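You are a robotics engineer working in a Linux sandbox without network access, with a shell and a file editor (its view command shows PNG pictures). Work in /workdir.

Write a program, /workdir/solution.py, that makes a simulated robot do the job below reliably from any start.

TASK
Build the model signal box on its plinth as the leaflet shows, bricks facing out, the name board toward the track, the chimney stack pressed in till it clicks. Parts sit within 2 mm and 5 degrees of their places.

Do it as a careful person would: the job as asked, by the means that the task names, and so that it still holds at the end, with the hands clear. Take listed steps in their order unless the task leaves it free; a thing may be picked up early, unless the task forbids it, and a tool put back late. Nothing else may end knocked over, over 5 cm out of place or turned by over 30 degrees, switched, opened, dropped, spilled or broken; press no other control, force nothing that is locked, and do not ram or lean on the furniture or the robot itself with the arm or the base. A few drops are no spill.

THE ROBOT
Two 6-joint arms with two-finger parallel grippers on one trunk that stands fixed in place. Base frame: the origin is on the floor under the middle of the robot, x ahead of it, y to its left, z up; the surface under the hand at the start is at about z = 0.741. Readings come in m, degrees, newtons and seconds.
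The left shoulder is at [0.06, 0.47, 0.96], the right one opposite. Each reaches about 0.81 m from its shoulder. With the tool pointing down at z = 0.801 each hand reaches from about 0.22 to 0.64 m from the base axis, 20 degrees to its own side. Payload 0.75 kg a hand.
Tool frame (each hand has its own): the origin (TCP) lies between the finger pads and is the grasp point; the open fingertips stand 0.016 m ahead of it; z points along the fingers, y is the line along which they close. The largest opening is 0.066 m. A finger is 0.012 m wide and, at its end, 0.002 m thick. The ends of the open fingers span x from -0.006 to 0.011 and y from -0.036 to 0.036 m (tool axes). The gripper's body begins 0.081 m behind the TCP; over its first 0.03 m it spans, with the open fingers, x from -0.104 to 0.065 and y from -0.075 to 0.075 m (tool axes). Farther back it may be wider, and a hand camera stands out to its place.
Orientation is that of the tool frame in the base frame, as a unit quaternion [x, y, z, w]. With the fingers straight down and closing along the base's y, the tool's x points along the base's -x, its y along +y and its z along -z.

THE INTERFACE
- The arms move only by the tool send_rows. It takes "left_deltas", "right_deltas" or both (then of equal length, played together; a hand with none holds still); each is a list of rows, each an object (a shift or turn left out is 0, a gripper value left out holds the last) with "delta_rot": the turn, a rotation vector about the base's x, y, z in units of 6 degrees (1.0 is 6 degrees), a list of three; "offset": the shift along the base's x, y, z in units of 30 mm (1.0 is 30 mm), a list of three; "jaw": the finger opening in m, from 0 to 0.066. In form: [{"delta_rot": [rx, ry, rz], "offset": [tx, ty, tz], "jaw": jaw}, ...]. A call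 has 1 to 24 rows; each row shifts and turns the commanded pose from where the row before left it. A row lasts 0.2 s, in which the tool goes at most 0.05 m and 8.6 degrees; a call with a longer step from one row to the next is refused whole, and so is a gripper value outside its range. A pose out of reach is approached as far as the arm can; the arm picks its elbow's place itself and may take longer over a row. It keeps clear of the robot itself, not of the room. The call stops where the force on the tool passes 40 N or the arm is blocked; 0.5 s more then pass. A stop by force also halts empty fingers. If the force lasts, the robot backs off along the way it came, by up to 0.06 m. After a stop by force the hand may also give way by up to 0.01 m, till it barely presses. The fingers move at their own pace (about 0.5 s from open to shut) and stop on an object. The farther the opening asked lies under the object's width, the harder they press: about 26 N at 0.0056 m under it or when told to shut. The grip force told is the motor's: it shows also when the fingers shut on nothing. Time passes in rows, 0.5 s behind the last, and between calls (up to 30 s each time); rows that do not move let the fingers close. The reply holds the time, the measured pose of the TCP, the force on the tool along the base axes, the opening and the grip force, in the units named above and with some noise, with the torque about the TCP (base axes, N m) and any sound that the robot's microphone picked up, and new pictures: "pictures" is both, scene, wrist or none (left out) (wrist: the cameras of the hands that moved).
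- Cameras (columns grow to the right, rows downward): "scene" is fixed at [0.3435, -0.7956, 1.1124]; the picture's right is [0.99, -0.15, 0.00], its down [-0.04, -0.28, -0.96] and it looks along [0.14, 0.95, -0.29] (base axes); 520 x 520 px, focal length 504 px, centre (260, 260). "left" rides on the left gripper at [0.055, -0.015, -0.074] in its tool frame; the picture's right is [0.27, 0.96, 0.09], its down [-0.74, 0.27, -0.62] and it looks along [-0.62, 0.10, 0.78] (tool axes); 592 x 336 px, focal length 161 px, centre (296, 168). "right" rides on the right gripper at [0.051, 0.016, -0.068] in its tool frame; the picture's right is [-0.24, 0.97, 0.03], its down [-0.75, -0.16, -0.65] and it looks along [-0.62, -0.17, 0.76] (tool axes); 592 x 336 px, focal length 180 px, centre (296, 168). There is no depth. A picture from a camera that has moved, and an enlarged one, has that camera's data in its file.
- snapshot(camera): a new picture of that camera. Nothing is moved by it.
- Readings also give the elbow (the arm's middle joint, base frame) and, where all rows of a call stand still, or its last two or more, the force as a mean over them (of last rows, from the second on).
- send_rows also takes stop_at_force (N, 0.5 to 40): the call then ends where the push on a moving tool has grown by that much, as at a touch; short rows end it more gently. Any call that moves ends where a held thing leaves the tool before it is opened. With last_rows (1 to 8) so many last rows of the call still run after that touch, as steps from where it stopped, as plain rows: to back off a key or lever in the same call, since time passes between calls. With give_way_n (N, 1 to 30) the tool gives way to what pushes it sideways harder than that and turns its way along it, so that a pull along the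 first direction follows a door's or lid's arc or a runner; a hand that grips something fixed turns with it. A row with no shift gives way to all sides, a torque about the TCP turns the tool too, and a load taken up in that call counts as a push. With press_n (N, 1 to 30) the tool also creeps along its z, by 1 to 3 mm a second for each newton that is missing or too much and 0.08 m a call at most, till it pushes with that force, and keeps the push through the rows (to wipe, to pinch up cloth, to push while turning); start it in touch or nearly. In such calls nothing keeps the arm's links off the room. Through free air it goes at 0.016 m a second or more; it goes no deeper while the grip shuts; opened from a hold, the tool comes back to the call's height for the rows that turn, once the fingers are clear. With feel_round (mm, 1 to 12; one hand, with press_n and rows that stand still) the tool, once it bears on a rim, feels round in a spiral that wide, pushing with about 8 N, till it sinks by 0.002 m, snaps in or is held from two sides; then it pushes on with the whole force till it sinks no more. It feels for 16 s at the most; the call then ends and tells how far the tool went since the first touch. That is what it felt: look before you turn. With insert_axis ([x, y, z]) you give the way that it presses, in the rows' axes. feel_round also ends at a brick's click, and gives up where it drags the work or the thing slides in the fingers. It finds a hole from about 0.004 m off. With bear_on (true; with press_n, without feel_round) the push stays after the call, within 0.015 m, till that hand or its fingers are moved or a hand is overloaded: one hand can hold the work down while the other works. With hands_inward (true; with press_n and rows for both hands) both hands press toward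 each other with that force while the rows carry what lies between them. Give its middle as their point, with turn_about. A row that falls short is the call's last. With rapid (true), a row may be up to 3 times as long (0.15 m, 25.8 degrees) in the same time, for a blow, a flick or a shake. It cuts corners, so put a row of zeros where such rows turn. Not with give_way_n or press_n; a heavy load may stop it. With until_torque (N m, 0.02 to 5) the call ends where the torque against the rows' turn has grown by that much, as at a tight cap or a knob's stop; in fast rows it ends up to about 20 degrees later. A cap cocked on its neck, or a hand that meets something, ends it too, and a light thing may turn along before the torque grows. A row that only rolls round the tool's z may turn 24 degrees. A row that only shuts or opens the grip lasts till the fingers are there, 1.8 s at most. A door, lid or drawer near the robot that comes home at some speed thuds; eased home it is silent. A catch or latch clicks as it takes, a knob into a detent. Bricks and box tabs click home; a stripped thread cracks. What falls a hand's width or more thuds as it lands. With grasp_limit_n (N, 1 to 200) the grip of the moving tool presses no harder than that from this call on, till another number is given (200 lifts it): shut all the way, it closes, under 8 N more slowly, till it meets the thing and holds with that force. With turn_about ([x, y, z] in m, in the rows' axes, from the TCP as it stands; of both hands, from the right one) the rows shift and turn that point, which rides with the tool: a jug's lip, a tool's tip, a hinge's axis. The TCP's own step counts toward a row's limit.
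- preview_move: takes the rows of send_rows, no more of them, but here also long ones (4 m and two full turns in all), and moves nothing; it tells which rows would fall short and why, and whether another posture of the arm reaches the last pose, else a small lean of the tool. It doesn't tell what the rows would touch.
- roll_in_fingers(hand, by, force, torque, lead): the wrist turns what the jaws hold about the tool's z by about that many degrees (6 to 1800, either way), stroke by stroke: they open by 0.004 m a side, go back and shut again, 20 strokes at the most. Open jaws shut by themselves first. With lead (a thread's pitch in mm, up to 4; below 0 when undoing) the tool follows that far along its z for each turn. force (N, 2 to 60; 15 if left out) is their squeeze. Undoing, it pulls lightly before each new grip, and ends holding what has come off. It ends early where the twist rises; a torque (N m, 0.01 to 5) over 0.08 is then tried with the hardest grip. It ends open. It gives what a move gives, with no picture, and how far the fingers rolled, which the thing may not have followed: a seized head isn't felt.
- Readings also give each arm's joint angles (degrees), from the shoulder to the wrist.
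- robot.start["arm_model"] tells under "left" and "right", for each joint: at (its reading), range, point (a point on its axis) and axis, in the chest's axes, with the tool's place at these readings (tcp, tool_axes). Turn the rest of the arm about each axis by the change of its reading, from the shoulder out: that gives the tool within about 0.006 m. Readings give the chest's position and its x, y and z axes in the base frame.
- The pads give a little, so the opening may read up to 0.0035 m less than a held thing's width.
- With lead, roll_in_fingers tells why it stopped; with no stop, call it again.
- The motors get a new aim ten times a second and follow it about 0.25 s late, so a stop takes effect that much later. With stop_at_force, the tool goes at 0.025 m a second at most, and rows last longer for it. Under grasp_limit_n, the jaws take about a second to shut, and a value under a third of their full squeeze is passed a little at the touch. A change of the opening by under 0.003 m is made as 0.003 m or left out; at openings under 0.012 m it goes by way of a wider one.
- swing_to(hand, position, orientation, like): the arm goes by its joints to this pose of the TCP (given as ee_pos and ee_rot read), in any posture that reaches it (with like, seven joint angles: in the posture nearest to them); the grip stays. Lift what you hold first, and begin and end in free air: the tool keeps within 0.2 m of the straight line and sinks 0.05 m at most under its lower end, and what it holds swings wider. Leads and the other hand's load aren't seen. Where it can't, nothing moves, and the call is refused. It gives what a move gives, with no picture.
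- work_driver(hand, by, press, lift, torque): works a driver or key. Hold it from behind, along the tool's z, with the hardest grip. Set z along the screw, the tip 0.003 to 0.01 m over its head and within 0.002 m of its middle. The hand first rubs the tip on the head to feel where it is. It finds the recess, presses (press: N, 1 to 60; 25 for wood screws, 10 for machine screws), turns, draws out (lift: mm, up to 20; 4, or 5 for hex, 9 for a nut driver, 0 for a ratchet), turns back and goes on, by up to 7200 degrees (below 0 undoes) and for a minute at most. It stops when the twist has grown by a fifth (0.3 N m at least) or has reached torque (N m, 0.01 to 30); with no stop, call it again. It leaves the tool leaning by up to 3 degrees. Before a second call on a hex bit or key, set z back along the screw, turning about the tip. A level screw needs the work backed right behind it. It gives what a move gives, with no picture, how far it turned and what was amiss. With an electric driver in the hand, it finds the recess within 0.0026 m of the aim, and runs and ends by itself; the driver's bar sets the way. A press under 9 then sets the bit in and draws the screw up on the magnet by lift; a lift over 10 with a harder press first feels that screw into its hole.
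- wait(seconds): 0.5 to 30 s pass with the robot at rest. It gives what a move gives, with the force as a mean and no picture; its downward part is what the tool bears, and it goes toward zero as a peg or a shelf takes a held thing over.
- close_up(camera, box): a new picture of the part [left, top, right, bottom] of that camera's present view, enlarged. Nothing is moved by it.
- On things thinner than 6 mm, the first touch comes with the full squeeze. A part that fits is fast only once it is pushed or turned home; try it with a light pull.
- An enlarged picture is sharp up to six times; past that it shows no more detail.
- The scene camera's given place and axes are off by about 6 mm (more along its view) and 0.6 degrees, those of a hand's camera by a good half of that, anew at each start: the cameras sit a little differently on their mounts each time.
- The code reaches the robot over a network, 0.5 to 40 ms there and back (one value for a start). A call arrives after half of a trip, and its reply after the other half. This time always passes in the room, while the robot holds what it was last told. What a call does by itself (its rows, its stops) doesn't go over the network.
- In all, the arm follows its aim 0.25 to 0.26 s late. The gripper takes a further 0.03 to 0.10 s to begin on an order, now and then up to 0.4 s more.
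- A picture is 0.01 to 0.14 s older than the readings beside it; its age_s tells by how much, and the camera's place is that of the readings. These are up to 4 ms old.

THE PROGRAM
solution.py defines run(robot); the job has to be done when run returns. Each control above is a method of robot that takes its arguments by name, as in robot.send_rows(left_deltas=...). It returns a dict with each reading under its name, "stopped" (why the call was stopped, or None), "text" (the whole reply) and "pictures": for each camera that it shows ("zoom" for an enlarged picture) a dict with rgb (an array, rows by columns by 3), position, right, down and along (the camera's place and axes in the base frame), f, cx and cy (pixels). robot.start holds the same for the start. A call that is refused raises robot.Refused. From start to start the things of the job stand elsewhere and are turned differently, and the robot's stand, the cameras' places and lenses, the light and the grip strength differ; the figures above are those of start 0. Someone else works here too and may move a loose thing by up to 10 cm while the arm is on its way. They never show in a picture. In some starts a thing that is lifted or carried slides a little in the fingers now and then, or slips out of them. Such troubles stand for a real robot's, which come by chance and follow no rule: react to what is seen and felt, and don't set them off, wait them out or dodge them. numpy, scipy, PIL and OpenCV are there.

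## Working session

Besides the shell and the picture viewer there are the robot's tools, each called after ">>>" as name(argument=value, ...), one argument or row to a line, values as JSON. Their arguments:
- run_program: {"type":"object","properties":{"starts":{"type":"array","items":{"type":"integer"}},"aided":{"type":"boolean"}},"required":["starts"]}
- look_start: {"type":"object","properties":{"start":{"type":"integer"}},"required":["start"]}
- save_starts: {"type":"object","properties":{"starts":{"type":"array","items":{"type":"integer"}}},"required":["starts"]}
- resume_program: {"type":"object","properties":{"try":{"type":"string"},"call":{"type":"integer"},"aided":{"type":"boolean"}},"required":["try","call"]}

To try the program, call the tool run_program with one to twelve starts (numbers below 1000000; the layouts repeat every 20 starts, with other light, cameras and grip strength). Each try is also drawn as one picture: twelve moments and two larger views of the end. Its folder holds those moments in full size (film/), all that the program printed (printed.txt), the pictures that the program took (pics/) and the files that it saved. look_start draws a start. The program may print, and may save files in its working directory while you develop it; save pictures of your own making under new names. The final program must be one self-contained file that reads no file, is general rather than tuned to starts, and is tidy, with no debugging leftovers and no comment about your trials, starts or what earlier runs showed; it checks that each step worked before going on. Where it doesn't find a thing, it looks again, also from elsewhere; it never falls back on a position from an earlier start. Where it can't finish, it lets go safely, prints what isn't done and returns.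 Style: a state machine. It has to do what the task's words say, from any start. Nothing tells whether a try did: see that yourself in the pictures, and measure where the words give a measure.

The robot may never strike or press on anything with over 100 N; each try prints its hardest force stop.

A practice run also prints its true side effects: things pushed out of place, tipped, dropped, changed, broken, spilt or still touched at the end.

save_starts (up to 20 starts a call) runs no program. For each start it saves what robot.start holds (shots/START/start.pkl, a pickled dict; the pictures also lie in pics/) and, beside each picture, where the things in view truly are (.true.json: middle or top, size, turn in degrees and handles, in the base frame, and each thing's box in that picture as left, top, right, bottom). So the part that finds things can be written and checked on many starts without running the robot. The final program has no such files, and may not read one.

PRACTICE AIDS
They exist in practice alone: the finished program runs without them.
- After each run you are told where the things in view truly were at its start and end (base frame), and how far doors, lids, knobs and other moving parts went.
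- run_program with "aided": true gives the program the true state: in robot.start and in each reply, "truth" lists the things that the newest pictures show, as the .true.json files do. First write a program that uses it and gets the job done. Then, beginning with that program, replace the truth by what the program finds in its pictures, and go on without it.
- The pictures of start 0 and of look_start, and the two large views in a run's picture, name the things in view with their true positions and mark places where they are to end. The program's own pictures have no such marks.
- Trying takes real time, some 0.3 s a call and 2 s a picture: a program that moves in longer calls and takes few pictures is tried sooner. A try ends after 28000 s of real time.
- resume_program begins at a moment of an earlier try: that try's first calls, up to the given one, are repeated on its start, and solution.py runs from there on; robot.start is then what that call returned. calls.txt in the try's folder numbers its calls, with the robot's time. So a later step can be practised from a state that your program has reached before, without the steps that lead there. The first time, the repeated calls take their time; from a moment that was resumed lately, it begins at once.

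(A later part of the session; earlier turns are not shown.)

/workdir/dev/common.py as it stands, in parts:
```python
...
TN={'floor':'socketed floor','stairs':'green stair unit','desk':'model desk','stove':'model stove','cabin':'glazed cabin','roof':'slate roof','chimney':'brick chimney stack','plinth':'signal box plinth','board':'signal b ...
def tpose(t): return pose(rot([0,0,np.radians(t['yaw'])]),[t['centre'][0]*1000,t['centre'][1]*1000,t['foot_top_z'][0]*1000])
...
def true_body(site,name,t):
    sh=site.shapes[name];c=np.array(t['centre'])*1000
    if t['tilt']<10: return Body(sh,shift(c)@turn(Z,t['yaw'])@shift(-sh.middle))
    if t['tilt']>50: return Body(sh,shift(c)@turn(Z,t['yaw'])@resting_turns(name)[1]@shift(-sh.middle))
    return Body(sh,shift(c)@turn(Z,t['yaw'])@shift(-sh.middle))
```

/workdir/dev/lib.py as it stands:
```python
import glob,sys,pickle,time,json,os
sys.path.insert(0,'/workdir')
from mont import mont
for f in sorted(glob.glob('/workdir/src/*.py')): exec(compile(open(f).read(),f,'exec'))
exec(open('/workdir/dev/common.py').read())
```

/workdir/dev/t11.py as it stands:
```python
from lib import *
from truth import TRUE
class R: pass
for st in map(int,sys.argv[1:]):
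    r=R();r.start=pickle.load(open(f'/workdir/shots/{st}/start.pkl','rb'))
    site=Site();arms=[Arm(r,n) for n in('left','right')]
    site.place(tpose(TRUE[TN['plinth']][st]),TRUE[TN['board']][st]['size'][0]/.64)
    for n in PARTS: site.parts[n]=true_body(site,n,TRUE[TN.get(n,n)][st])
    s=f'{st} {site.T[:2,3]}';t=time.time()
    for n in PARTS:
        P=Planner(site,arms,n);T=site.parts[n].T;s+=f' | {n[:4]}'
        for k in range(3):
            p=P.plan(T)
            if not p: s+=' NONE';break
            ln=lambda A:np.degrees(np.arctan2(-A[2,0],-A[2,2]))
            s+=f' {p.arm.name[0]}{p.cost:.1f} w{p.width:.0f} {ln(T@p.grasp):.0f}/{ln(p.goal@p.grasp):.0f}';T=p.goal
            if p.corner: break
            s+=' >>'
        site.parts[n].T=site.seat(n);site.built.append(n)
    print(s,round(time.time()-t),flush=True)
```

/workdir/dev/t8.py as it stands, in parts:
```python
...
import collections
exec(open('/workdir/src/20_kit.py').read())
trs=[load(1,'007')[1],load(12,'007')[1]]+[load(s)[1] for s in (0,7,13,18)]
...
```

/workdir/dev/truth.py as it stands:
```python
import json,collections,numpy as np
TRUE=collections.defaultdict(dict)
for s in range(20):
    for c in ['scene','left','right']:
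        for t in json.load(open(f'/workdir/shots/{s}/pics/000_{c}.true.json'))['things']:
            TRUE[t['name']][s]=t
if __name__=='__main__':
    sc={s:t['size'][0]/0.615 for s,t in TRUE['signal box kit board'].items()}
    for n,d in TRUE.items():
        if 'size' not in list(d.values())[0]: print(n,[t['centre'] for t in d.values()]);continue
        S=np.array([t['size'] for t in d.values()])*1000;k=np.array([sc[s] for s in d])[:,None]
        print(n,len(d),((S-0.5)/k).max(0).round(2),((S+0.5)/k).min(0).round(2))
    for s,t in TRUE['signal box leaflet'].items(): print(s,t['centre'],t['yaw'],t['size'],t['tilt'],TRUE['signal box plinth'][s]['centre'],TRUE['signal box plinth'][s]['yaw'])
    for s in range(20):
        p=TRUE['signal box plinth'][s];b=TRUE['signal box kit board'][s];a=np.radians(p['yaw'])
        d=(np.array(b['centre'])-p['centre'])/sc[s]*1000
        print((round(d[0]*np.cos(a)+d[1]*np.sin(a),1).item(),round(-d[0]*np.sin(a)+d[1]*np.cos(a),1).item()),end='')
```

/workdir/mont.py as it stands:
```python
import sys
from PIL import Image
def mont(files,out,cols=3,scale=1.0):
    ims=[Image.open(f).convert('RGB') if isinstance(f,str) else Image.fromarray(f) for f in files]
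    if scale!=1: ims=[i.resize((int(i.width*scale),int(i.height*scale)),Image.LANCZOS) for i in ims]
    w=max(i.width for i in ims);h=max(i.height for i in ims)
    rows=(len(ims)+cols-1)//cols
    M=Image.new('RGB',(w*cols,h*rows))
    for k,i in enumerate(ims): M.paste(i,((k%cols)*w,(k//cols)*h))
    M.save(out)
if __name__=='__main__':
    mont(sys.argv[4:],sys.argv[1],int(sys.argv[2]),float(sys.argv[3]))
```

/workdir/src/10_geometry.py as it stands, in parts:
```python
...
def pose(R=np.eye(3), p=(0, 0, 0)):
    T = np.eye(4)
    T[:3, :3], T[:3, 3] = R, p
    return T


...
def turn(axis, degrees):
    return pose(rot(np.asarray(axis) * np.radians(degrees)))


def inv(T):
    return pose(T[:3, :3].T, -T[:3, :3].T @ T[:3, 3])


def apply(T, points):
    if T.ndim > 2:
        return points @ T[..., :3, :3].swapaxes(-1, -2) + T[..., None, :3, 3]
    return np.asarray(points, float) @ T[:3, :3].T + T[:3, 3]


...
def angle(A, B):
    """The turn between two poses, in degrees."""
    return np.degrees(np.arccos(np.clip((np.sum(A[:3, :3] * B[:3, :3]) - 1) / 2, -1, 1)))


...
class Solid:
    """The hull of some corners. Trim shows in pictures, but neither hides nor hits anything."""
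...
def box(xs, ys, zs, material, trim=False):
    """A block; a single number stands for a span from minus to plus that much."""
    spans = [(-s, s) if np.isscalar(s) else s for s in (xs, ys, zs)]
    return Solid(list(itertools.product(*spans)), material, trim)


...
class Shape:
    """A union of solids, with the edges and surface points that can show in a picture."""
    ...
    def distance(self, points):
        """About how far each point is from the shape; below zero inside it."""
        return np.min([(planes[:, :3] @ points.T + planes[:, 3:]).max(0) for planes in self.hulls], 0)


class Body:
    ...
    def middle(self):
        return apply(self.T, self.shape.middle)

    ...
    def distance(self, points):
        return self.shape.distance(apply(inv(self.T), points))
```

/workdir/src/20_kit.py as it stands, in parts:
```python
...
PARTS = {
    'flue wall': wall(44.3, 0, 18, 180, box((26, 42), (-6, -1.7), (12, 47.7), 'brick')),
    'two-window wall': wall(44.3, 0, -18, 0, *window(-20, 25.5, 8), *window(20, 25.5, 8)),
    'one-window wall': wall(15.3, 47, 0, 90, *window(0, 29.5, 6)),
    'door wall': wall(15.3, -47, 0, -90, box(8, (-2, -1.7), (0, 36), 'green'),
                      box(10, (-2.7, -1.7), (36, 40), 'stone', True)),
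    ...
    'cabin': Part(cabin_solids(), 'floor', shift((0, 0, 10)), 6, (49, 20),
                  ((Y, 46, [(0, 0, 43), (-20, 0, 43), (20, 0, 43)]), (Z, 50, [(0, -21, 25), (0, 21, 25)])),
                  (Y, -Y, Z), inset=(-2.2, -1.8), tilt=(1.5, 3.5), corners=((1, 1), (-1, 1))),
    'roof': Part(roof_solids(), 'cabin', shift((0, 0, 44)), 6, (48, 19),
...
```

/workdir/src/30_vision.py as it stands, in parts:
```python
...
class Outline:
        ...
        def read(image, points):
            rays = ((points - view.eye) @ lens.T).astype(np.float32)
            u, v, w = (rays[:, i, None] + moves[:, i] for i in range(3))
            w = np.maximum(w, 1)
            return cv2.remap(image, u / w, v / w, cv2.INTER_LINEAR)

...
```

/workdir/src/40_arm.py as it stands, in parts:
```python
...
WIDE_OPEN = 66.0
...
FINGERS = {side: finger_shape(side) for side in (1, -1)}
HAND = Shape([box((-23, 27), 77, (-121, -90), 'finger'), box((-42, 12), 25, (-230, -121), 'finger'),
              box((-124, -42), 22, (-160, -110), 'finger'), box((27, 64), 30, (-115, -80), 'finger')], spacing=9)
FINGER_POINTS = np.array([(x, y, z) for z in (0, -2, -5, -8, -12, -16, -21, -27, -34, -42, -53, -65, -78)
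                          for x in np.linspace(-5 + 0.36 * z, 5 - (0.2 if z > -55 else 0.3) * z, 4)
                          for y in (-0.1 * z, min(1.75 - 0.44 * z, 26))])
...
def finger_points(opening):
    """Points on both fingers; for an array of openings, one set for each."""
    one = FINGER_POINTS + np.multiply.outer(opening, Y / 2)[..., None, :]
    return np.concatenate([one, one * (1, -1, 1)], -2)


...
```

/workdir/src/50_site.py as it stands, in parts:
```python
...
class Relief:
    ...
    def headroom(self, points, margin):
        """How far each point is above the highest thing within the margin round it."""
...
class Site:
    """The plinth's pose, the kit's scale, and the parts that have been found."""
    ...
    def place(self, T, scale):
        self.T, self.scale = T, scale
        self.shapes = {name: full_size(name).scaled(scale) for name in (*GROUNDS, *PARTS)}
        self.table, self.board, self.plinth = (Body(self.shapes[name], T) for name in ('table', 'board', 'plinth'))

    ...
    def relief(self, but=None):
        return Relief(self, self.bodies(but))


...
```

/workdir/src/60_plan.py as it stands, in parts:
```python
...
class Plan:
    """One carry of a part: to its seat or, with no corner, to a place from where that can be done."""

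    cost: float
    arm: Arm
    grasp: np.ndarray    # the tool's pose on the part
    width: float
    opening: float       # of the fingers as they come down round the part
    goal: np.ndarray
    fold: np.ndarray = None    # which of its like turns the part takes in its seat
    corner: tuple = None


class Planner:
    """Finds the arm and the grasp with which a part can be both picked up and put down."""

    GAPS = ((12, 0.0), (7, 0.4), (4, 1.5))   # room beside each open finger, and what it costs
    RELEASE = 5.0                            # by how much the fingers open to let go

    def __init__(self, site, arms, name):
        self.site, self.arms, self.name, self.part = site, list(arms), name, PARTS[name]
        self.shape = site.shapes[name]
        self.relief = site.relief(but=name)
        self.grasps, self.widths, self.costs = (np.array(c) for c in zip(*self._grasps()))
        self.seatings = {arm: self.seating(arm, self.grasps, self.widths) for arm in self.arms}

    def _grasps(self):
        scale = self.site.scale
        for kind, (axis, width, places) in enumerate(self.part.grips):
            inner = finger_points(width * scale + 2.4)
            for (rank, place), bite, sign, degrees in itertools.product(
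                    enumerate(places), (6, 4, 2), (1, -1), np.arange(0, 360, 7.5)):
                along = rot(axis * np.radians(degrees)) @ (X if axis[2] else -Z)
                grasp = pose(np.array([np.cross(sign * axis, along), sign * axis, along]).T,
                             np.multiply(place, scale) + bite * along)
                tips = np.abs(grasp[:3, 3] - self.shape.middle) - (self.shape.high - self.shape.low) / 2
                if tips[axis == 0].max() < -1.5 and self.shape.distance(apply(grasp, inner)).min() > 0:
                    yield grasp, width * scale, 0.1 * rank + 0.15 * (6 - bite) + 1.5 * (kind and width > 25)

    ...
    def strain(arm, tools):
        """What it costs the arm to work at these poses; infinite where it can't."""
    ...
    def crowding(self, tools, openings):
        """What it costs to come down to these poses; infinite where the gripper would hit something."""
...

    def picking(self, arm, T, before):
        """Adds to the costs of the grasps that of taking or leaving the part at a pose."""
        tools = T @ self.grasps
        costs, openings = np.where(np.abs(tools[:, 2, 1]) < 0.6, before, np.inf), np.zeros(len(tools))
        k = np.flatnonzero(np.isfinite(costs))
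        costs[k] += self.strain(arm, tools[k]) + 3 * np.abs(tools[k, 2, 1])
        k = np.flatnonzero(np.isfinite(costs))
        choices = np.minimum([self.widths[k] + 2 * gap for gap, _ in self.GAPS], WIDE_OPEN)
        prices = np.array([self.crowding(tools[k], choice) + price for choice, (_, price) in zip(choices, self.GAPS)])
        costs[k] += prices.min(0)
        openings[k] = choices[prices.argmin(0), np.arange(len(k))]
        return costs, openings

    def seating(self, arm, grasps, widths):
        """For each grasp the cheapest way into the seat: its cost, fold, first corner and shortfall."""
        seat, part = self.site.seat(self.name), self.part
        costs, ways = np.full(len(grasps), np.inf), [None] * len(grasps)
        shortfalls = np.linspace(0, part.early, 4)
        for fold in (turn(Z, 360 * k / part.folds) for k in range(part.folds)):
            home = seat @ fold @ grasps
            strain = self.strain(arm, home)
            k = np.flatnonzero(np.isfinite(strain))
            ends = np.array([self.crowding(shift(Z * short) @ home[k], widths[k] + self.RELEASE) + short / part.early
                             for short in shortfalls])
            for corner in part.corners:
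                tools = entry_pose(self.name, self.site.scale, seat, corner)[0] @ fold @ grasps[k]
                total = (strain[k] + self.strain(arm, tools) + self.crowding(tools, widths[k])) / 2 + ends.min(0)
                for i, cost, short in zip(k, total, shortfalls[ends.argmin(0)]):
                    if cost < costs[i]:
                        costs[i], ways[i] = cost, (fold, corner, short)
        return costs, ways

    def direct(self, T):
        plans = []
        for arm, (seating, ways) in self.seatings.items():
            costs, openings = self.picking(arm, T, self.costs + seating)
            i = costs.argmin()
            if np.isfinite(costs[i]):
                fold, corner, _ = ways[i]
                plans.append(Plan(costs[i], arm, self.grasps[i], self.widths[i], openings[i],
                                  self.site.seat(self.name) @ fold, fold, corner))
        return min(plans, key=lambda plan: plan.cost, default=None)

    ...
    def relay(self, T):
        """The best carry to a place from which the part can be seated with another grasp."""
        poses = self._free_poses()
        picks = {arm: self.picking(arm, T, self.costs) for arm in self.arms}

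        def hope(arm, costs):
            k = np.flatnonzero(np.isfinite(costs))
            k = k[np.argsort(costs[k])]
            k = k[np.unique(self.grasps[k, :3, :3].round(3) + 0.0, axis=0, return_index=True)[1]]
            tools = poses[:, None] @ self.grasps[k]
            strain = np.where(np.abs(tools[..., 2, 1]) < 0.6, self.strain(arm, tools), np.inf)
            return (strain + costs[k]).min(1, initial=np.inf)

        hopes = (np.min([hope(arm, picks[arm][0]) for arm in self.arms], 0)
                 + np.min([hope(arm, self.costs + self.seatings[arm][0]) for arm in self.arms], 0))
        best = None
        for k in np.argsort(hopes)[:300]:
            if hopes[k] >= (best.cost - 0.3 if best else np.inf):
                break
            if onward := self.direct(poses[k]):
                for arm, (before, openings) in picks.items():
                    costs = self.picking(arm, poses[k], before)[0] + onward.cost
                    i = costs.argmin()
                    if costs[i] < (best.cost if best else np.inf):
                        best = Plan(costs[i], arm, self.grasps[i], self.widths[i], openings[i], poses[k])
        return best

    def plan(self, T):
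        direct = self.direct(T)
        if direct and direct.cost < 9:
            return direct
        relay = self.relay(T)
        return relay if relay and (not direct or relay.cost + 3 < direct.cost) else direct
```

View /tmp/a.png

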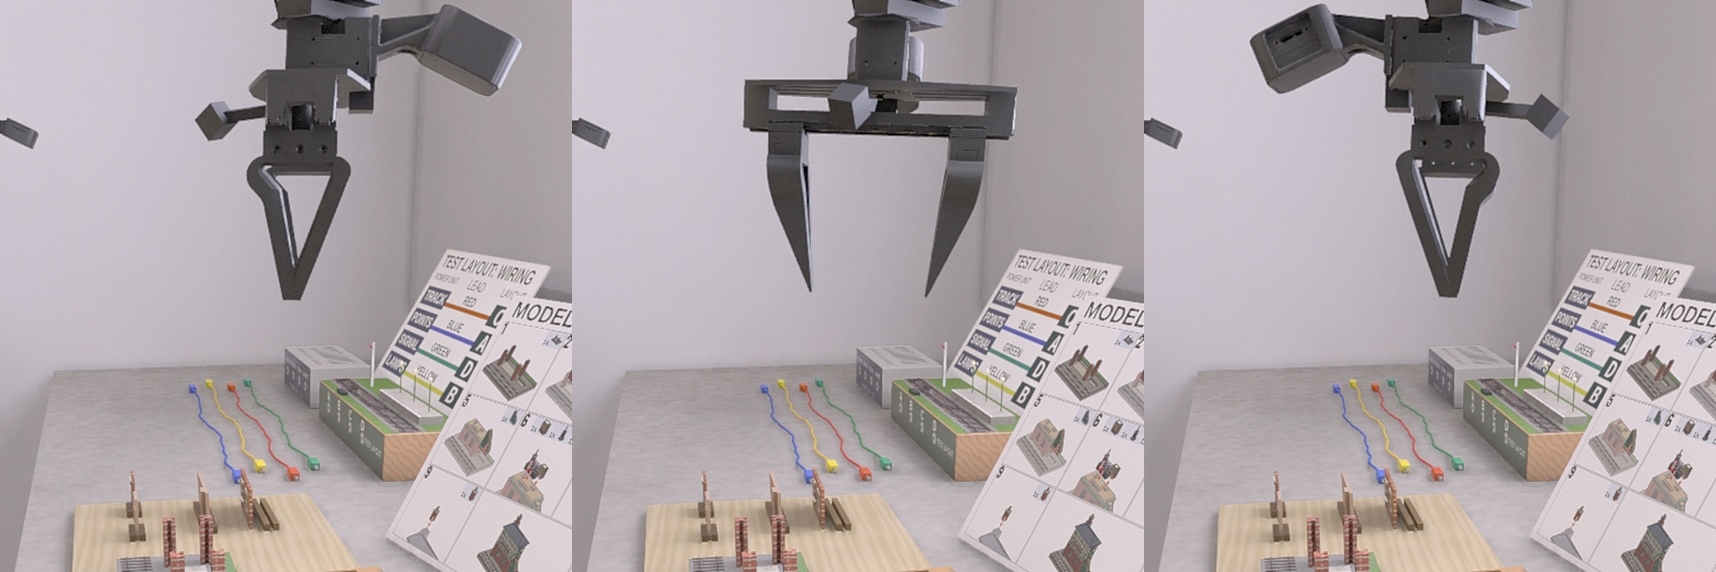

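```bash
cd /workdir; python3 - <<'E'
s=open('src/40_arm.py').read()
i=s.index("HAND = Shape");j=s.index("FINGER_POINTS =")
s=s[:i]+'''CAMERA_OUTLINE = ((27, -100), (53, -82), (67, -96), (53, -110))
BRACKET_OUTLINE = ((-42, -155), (-42, -138), (-108, -110), (-126, -140), (-85, -160))
HAND = Shape([box((-23, 22), 77, (-121, -90), 'finger'), box((-42, 18), 25, (-230, -112), 'finger'),
              Solid([(x, y, z) for x, z in CAMERA_OUTLINE for y in (-28, 28)], 'finger'),
              Solid([(x, y, z) for x, z in BRACKET_OUTLINE for y in (-22, 22)], 'finger')], spacing=9)
'''+s[j:]
open('src/40_arm.py','w').write(s)
s=open('src/20_kit.py').read()
s=s.replace("(20, 0, 43)]), (Z, 50, [(0, -21, 25), (0, 21, 25)])),","(20, 0, 43)]),\n                   (X, 3, [(-50.5, 0, 44), (50.5, 0, 44)])),")
open('src/20_kit.py','w').write(s)
s=open('src/60_plan.py').read()
i=s.index("    def picking");j=s.index("    def seating")
s=s[:i]+'''    def _canted(self, T, k, cant, openings):
        """The grasps with the tool leaning sideways, raised clear of the ground, and whether both
        fingers then still meet the part."""
        tools = T @ self.grasps[k] @ turn(X, cant)
        if not cant:
            return tools, np.ones(len(k), bool)
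        tips = apply(tools, finger_points(openings)[:, np.tile(FINGER_POINTS[:, 2] == 0, 2)])
        tools[:, 2, 3] += np.clip(0.3 - self.relief.headroom(tips, 1).min(1), 0, 12)
        meets = np.ones(len(k), bool)
        for side in (1, -1):
            pads = [(x, -side * inward, -2.5) for x in (-4, 0, 4) for inward in (1, 3, 6)]
            pads = apply(inv(T) @ tools, pads + np.multiply.outer(self.widths[k], side * Y / 2)[:, None])
            meets &= (self.shape.distance(pads.reshape(-1, 3)).reshape(-1, 9) < 0).any(1)
        return tools, meets

    def picking(self, arm, T, before, cants=(0,)):
        """Adds to the costs of the grasps that of taking or leaving the part at a pose. Also gives,
        for each grasp, the tool's pose there and the opening of the fingers."""
        level = T @ self.grasps
        costs, tools, openings = np.full(len(level), np.inf), level.copy(), np.zeros(len(level))
        usable = np.flatnonzero(np.isfinite(before) & (np.abs(level[:, 2, 1]) < 0.6))
        for cant in cants:
            base = (before[usable] + self.strain(arm, level[usable] @ turn(X, cant))
                    + 3 * np.abs(level[usable, 2, 1]) + abs(cant) / 5)
            k, base = usable[base < costs[usable]], base[base < costs[usable]]
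            for gap, price in self.GAPS if len(k) else ():
                opening = np.minimum(self.widths[k] + 2 * gap, WIDE_OPEN)
                canted, meets = self._canted(T, k, cant, opening)
                total = base + price + self.crowding(canted, opening)
                wins = meets & (total < costs[k])
                costs[k[wins]], tools[k[wins]], openings[k[wins]] = total[wins], canted[wins], opening[wins]
        return costs, tools, openings

'''+s[j:]
s=s.replace("    width: float\n","    width: float\n    pick: np.ndarray     # the tool's pose as it takes the part\n")
s=s.replace("def direct(self, T):","def direct(self, T, cants=(0,)):").replace("costs, openings = self.picking(arm, T, self.costs + seating)","costs, tools, openings = self.picking(arm, T, self.costs + seating, cants)")
s=s.replace("self.widths[i], openings[i]","self.widths[i], tools[i], openings[i]").replace("self.picking(arm, T, self.costs) for","self.picking(arm, T, self.costs, self.CANTS) for").replace("(before, openings)","(before, tools, openings)")
s=s.replace("    RELEASE =","    CANTS = (0, 6, -6, 12, -12, 18, -18, 26, -26)\n    RELEASE =")
s=s.replace("1.5 * (kind and width > 25)","1.5 * (kind and self.part.folds == 1)").replace("direct.cost < 9","direct.cost < 6")
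open('src/60_plan.py','w').write(s)
s=open('dev/t11.py').read().replace("{ln(p.goal@p.grasp):.0f}'","{ln(p.goal@p.grasp):.0f}'+(f' CANT{c:.0f}' if (c:=angle(p.pick,T@p.grasp))>1 else '')").replace("s+=f' | {n[:4]}'","s0=s;s+=f' | {n[:4]}'").replace("        site.parts[n].T=","        if p and k==0 and p.cost<5: s=s0\n        site.parts[n].T=");open('dev/t11.py','w').write(s)
E
cd dev; export OMP_NUM_THREADS=1; (python3 t11.py $(seq 0 9) > /tmp/o1 2>&1 & python3 t11.py $(seq 10 19) >/tmp/o2 2>&1; wait; cat /tmp/o1 /tmp/o2)
```

```text
0 [403.   8.] | floo l8.7 w48 -22/-22 CANT12 >> l1.4 w48 15/15 | leve r3.8 w12 -15/-15 >> r2.1 w12 15/15 6
1 [433.  28.] | floo l9.8 w45 -30/-30 CANT6 >> l1.7 w45 -15/-15 | leve r6.1 w43 30/30 | chim l6.3 w11 -12/75 6
2 [393.   4.] | floo r3.8 w45 -15/-15 >> r1.5 w45 -15/-15 | desk l5.5 w19 0/0 CANT6 >> l3.4 w19 37/-53 | stov r8.2 w12 23/-68 | leve l5.0 w43 22/22 >> l1.4 w11 -0/-0 | chim l5.9 w11 20/-68 7
3 [385. -88.] | floo l7.7 w46 15/15 CANT12 >> l2.6 w46 22/22 5
4 [436.  -5.] | floo NONE | chim l4.5 w12 3/3 CANT6 >> l2.8 w12 35/-53 6
5 [429. -32.] | floo r17.7 w46 -30/-30 CANT12 >> r6.8 w46 -7/-7 | chim l5.3 w12 35/-53 5
6 [446. -70.] | flue l2.3 w3 -0/-0 >> r1.2 w3 -15/-15 | one- l2.4 w3 -15/-15 >> r1.5 w3 7/7 | floo r6.1 w47 30/30 | leve r5.7 w45 -22/68 6
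7 [432. -50.] | floo r10.0 w47 -7/-7 CANT12 >> r2.6 w47 -15/-15 | chim NONE 6
8 [429.  20.] | cabi l4.2 w44 -23/-23 >> l2.0 w44 -0/-0 5
9 [446.   0.] | floo l8.1 w45 -22/-22 CANT12 >> l1.9 w45 -15/-15 | cabi r4.9 w3 -22/-22 >> r1.7 w43 -23/-23 | roof r3.2 w52 -8/-8 >> r2.3 w52 -23/-23 5
10 [ 388. -110.] | chim r7.2 w11 33/33 >> r2.9 w11 27/-60 6
11 [ 372. -135.] 5
12 [402.   7.] | floo l7.3 w45 -23/-23 CANT6 >> l2.9 w45 7/7 5
13 [396.  47.] | roof r5.3 w53 23/23 5
14 [467. -64.] | flue l5.2 w3 -23/-23 | one- l3.0 w3 -0/-0 >> r2.2 w3 22/22 | floo NONE | chim l11.0 w12 -35/-35 CANT12 >> l2.9 w12 35/-53 5
15 [341.  19.] | chim l6.1 w11 12/-75 6
16 [414.  62.] | floo r12.1 w45 -30/-30 CANT12 >> r4.7 w45 -30/-30 | leve r2.9 w11 -0/-0 >> l2.5 w11 -15/-15 6
17 [409.   5.] | floo l7.7 w47 -15/-15 CANT6 >> l1.2 w47 -8/-8 | stov r5.5 w12 -22/-22 >> r3.6 w12 -38/53 | cabi r1.9 w45 15/15 >> r1.1 w45 -15/-15 6
18 [341. 113.] | chim NONE 6
19 [383. -11.] | chim r7.7 w11 -25/-25 >> r3.0 w11 27/-60 6
```

```bash
cd /workdir/dev; export OMP_NUM_THREADS=1; cat > t13.py <<'E'
from lib import *
from truth import TRUE
ims=[]
for st in range(20):
    site=Site();site.place(tpose(TRUE[TN['plinth']][st]),TRUE[TN['board']][st]['size'][0]/.64)
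    for n in PARTS: site.parts[n]=true_body(site,n,TRUE[TN.get(n,n)][st])
    y,x=np.meshgrid(np.arange(560,-460,-2.6),np.arange(780,150,-2.6));H=-site.relief().headroom(np.dstack([x,y,x*0+site.T[2,3]]),0)
    im=cv2.applyColorMap(np.clip((H+20)*3,0,255).astype(np.uint8),cv2.COLORMAP_TURBO)[...,::-1].copy()
    for s in (1,-1): im[abs(np.hypot(x-60,y-470*s)-595)<1.5]=255
    cv2.putText(im,str(st),(4,20),0,.7,(255,255,255),2);ims.append(im)
    print(st,[(n,apply(inv(site.T),site.parts[n].middle)[:2].round().tolist(),round(min(np.hypot(*(site.parts[n].middle[:2]-(60,470*s))) for s in(1,-1)))) for n in PARTS if min(np.hypot(*(site.parts[n].middle[:2]-(60,470*s))) for s in(1,-1))>600 or n=='chimney'])
mont(ims,'/tmp/a.png',4)
E
python3 t13.py
```

```text
0 [('floor', [-5.0, 147.0], 670), ('lever frame', [192.0, 203.0], 616), ('chimney', [65.0, 150.0], 643)]
1 [('floor', [37.0, 116.0], 672), ('cabin', [179.0, 147.0], 610), ('chimney', [-9.0, -117.0], 503)]
2 [('floor', [13.0, 122.0], 635), ('lever frame', [-106.0, 165.0], 637), ('chimney', [-170.0, 196.0], 635)]
3 [('floor', [-129.0, 131.0], 620), ('chimney', [15.0, -126.0], 414)]
4 [('floor', [-96.0, 181.0], 683), ('cabin', [167.0, 162.0], 603), ('chimney', [-227.0, -109.0], 370)]
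5 [('floor', [-25.0, 159.0], 702), ('chimney', [-267.0, 23.0], 457)]
6 [('two-window wall', [-229.0, 129.0], 620), ('floor', [-52.0, 111.0], 669), ('stove', [25.0, 141.0], 639), ('chimney', [-285.0, 74.0], 546)]
7 [('floor', [36.0, 137.0], 627), ('chimney', [-257.0, 198.0], 655)]
8 [('desk', [90.0, 164.0], 672), ('cabin', [-36.0, 113.0], 632), ('chimney', [19.0, -93.0], 544)]
9 [('floor', [-45.0, 141.0], 670), ('cabin', [126.0, 155.0], 650), ('chimney', [-275.0, -75.0], 358)]
10 [('chimney', [-67.0, 202.0], 679)]
11 [('chimney', [92.0, -80.0], 336)]
12 [('floor', [7.0, 120.0], 659), ('cabin', [142.0, 160.0], 604), ('chimney', [-230.0, -77.0], 353)]
13 [('floor', [40.0, 140.0], 658), ('lever frame', [124.0, 132.0], 627), ('chimney', [-236.0, 155.0], 501)]
14 [('cabin', [31.0, 127.0], 664), ('chimney', [-88.0, 156.0], 698)]
15 [('floor', [-4.0, 156.0], 627), ('chimney', [-110.0, 116.0], 526)]
16 [('floor', [141.0, 153.0], 654), ('chimney', [-102.0, -134.0], 381)]
17 [('floor', [-143.0, 194.0], 631), ('stove', [234.0, 218.0], 616), ('chimney', [-183.0, 7.0], 454)]
18 [('chimney', [-394.0, 25.0], 355)]
19 [('chimney', [183.0, 225.0], 614)]
```

View /tmp/a.png

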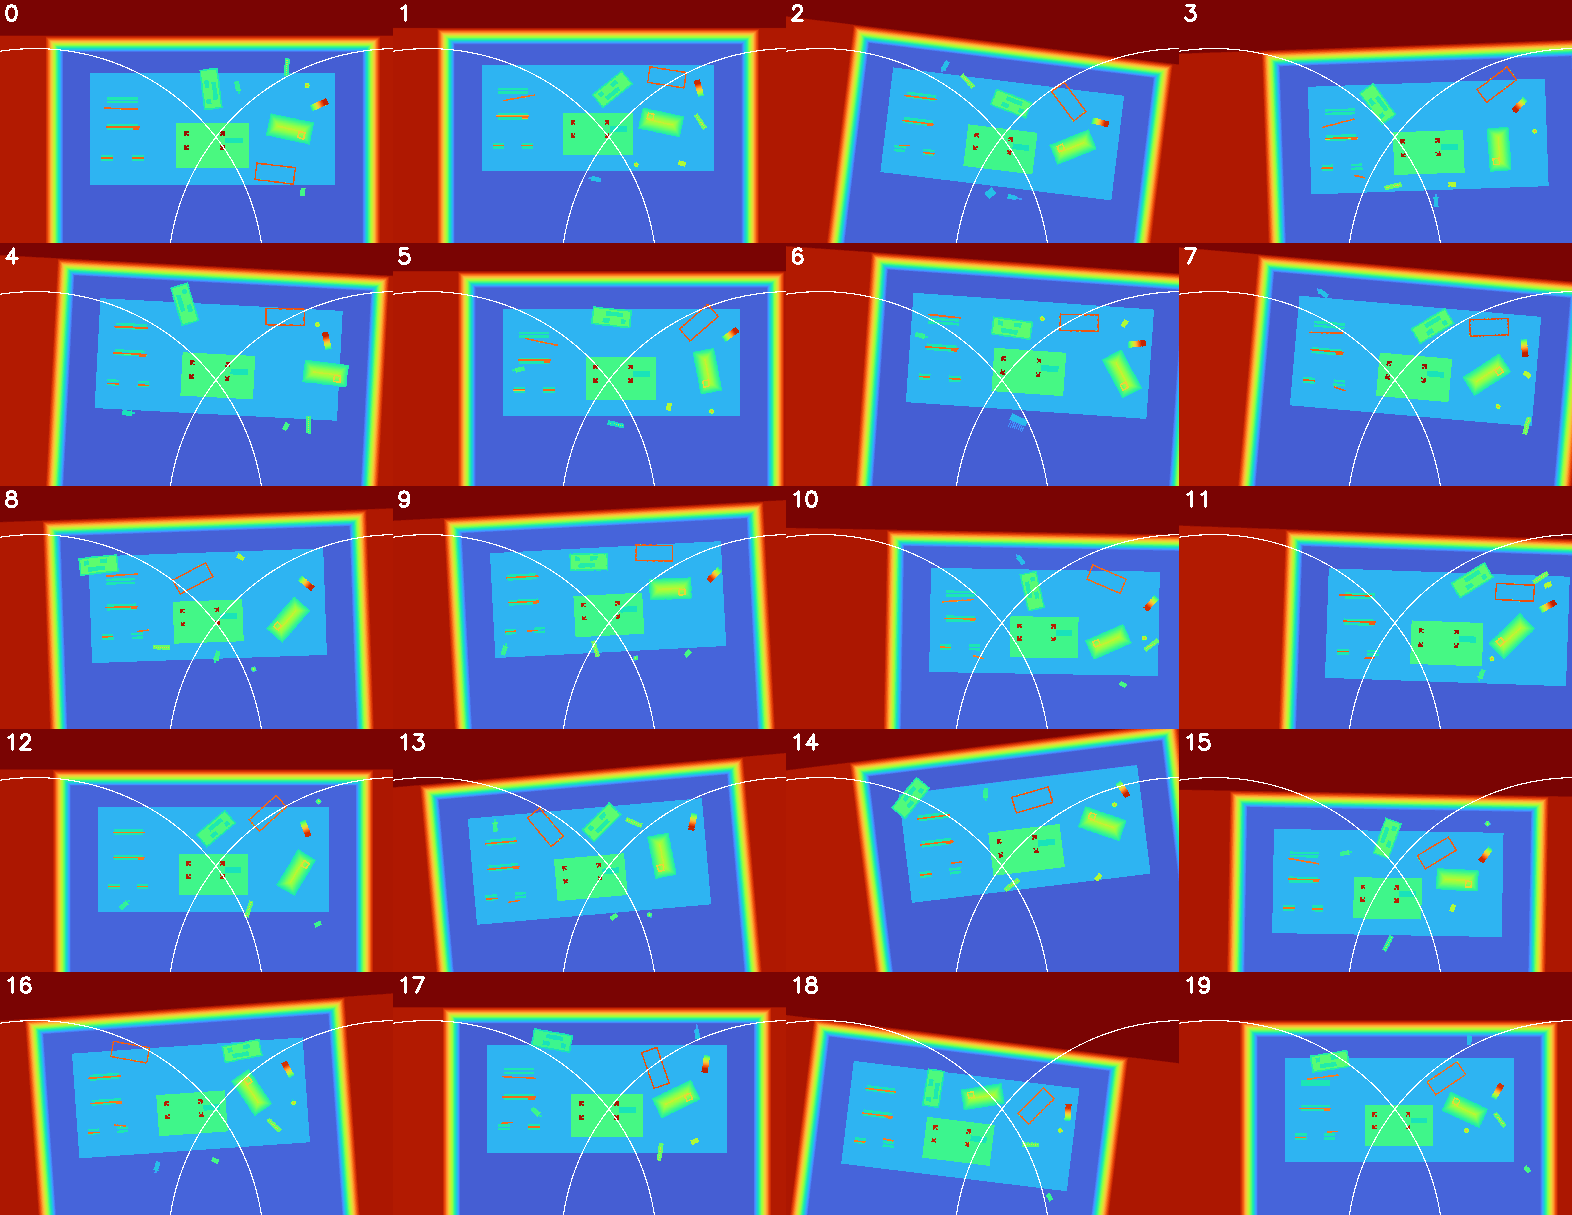

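```bash
cd /workdir && ls && ls src dev
```

```text
dev
mont.py
pics
runs
shots
solution.py
src
start0
tab.py
dev:
base0.py
cal.pkl
collect1.py
collect2.py
common.py
dat.py
e1.py
fric.py
grip.py
lib.py
t1.py
t10.py
t11.py
t12.py
t13.py
t2.py
t3.py
t4.py
t5.py
t6.py
t7.py
t8.py
t9.py
truth.py
v0.py

src:
00_head.py
10_geometry.py
20_kit.py
30_vision.py
40_arm.py
50_site.py
60_plan.py
```

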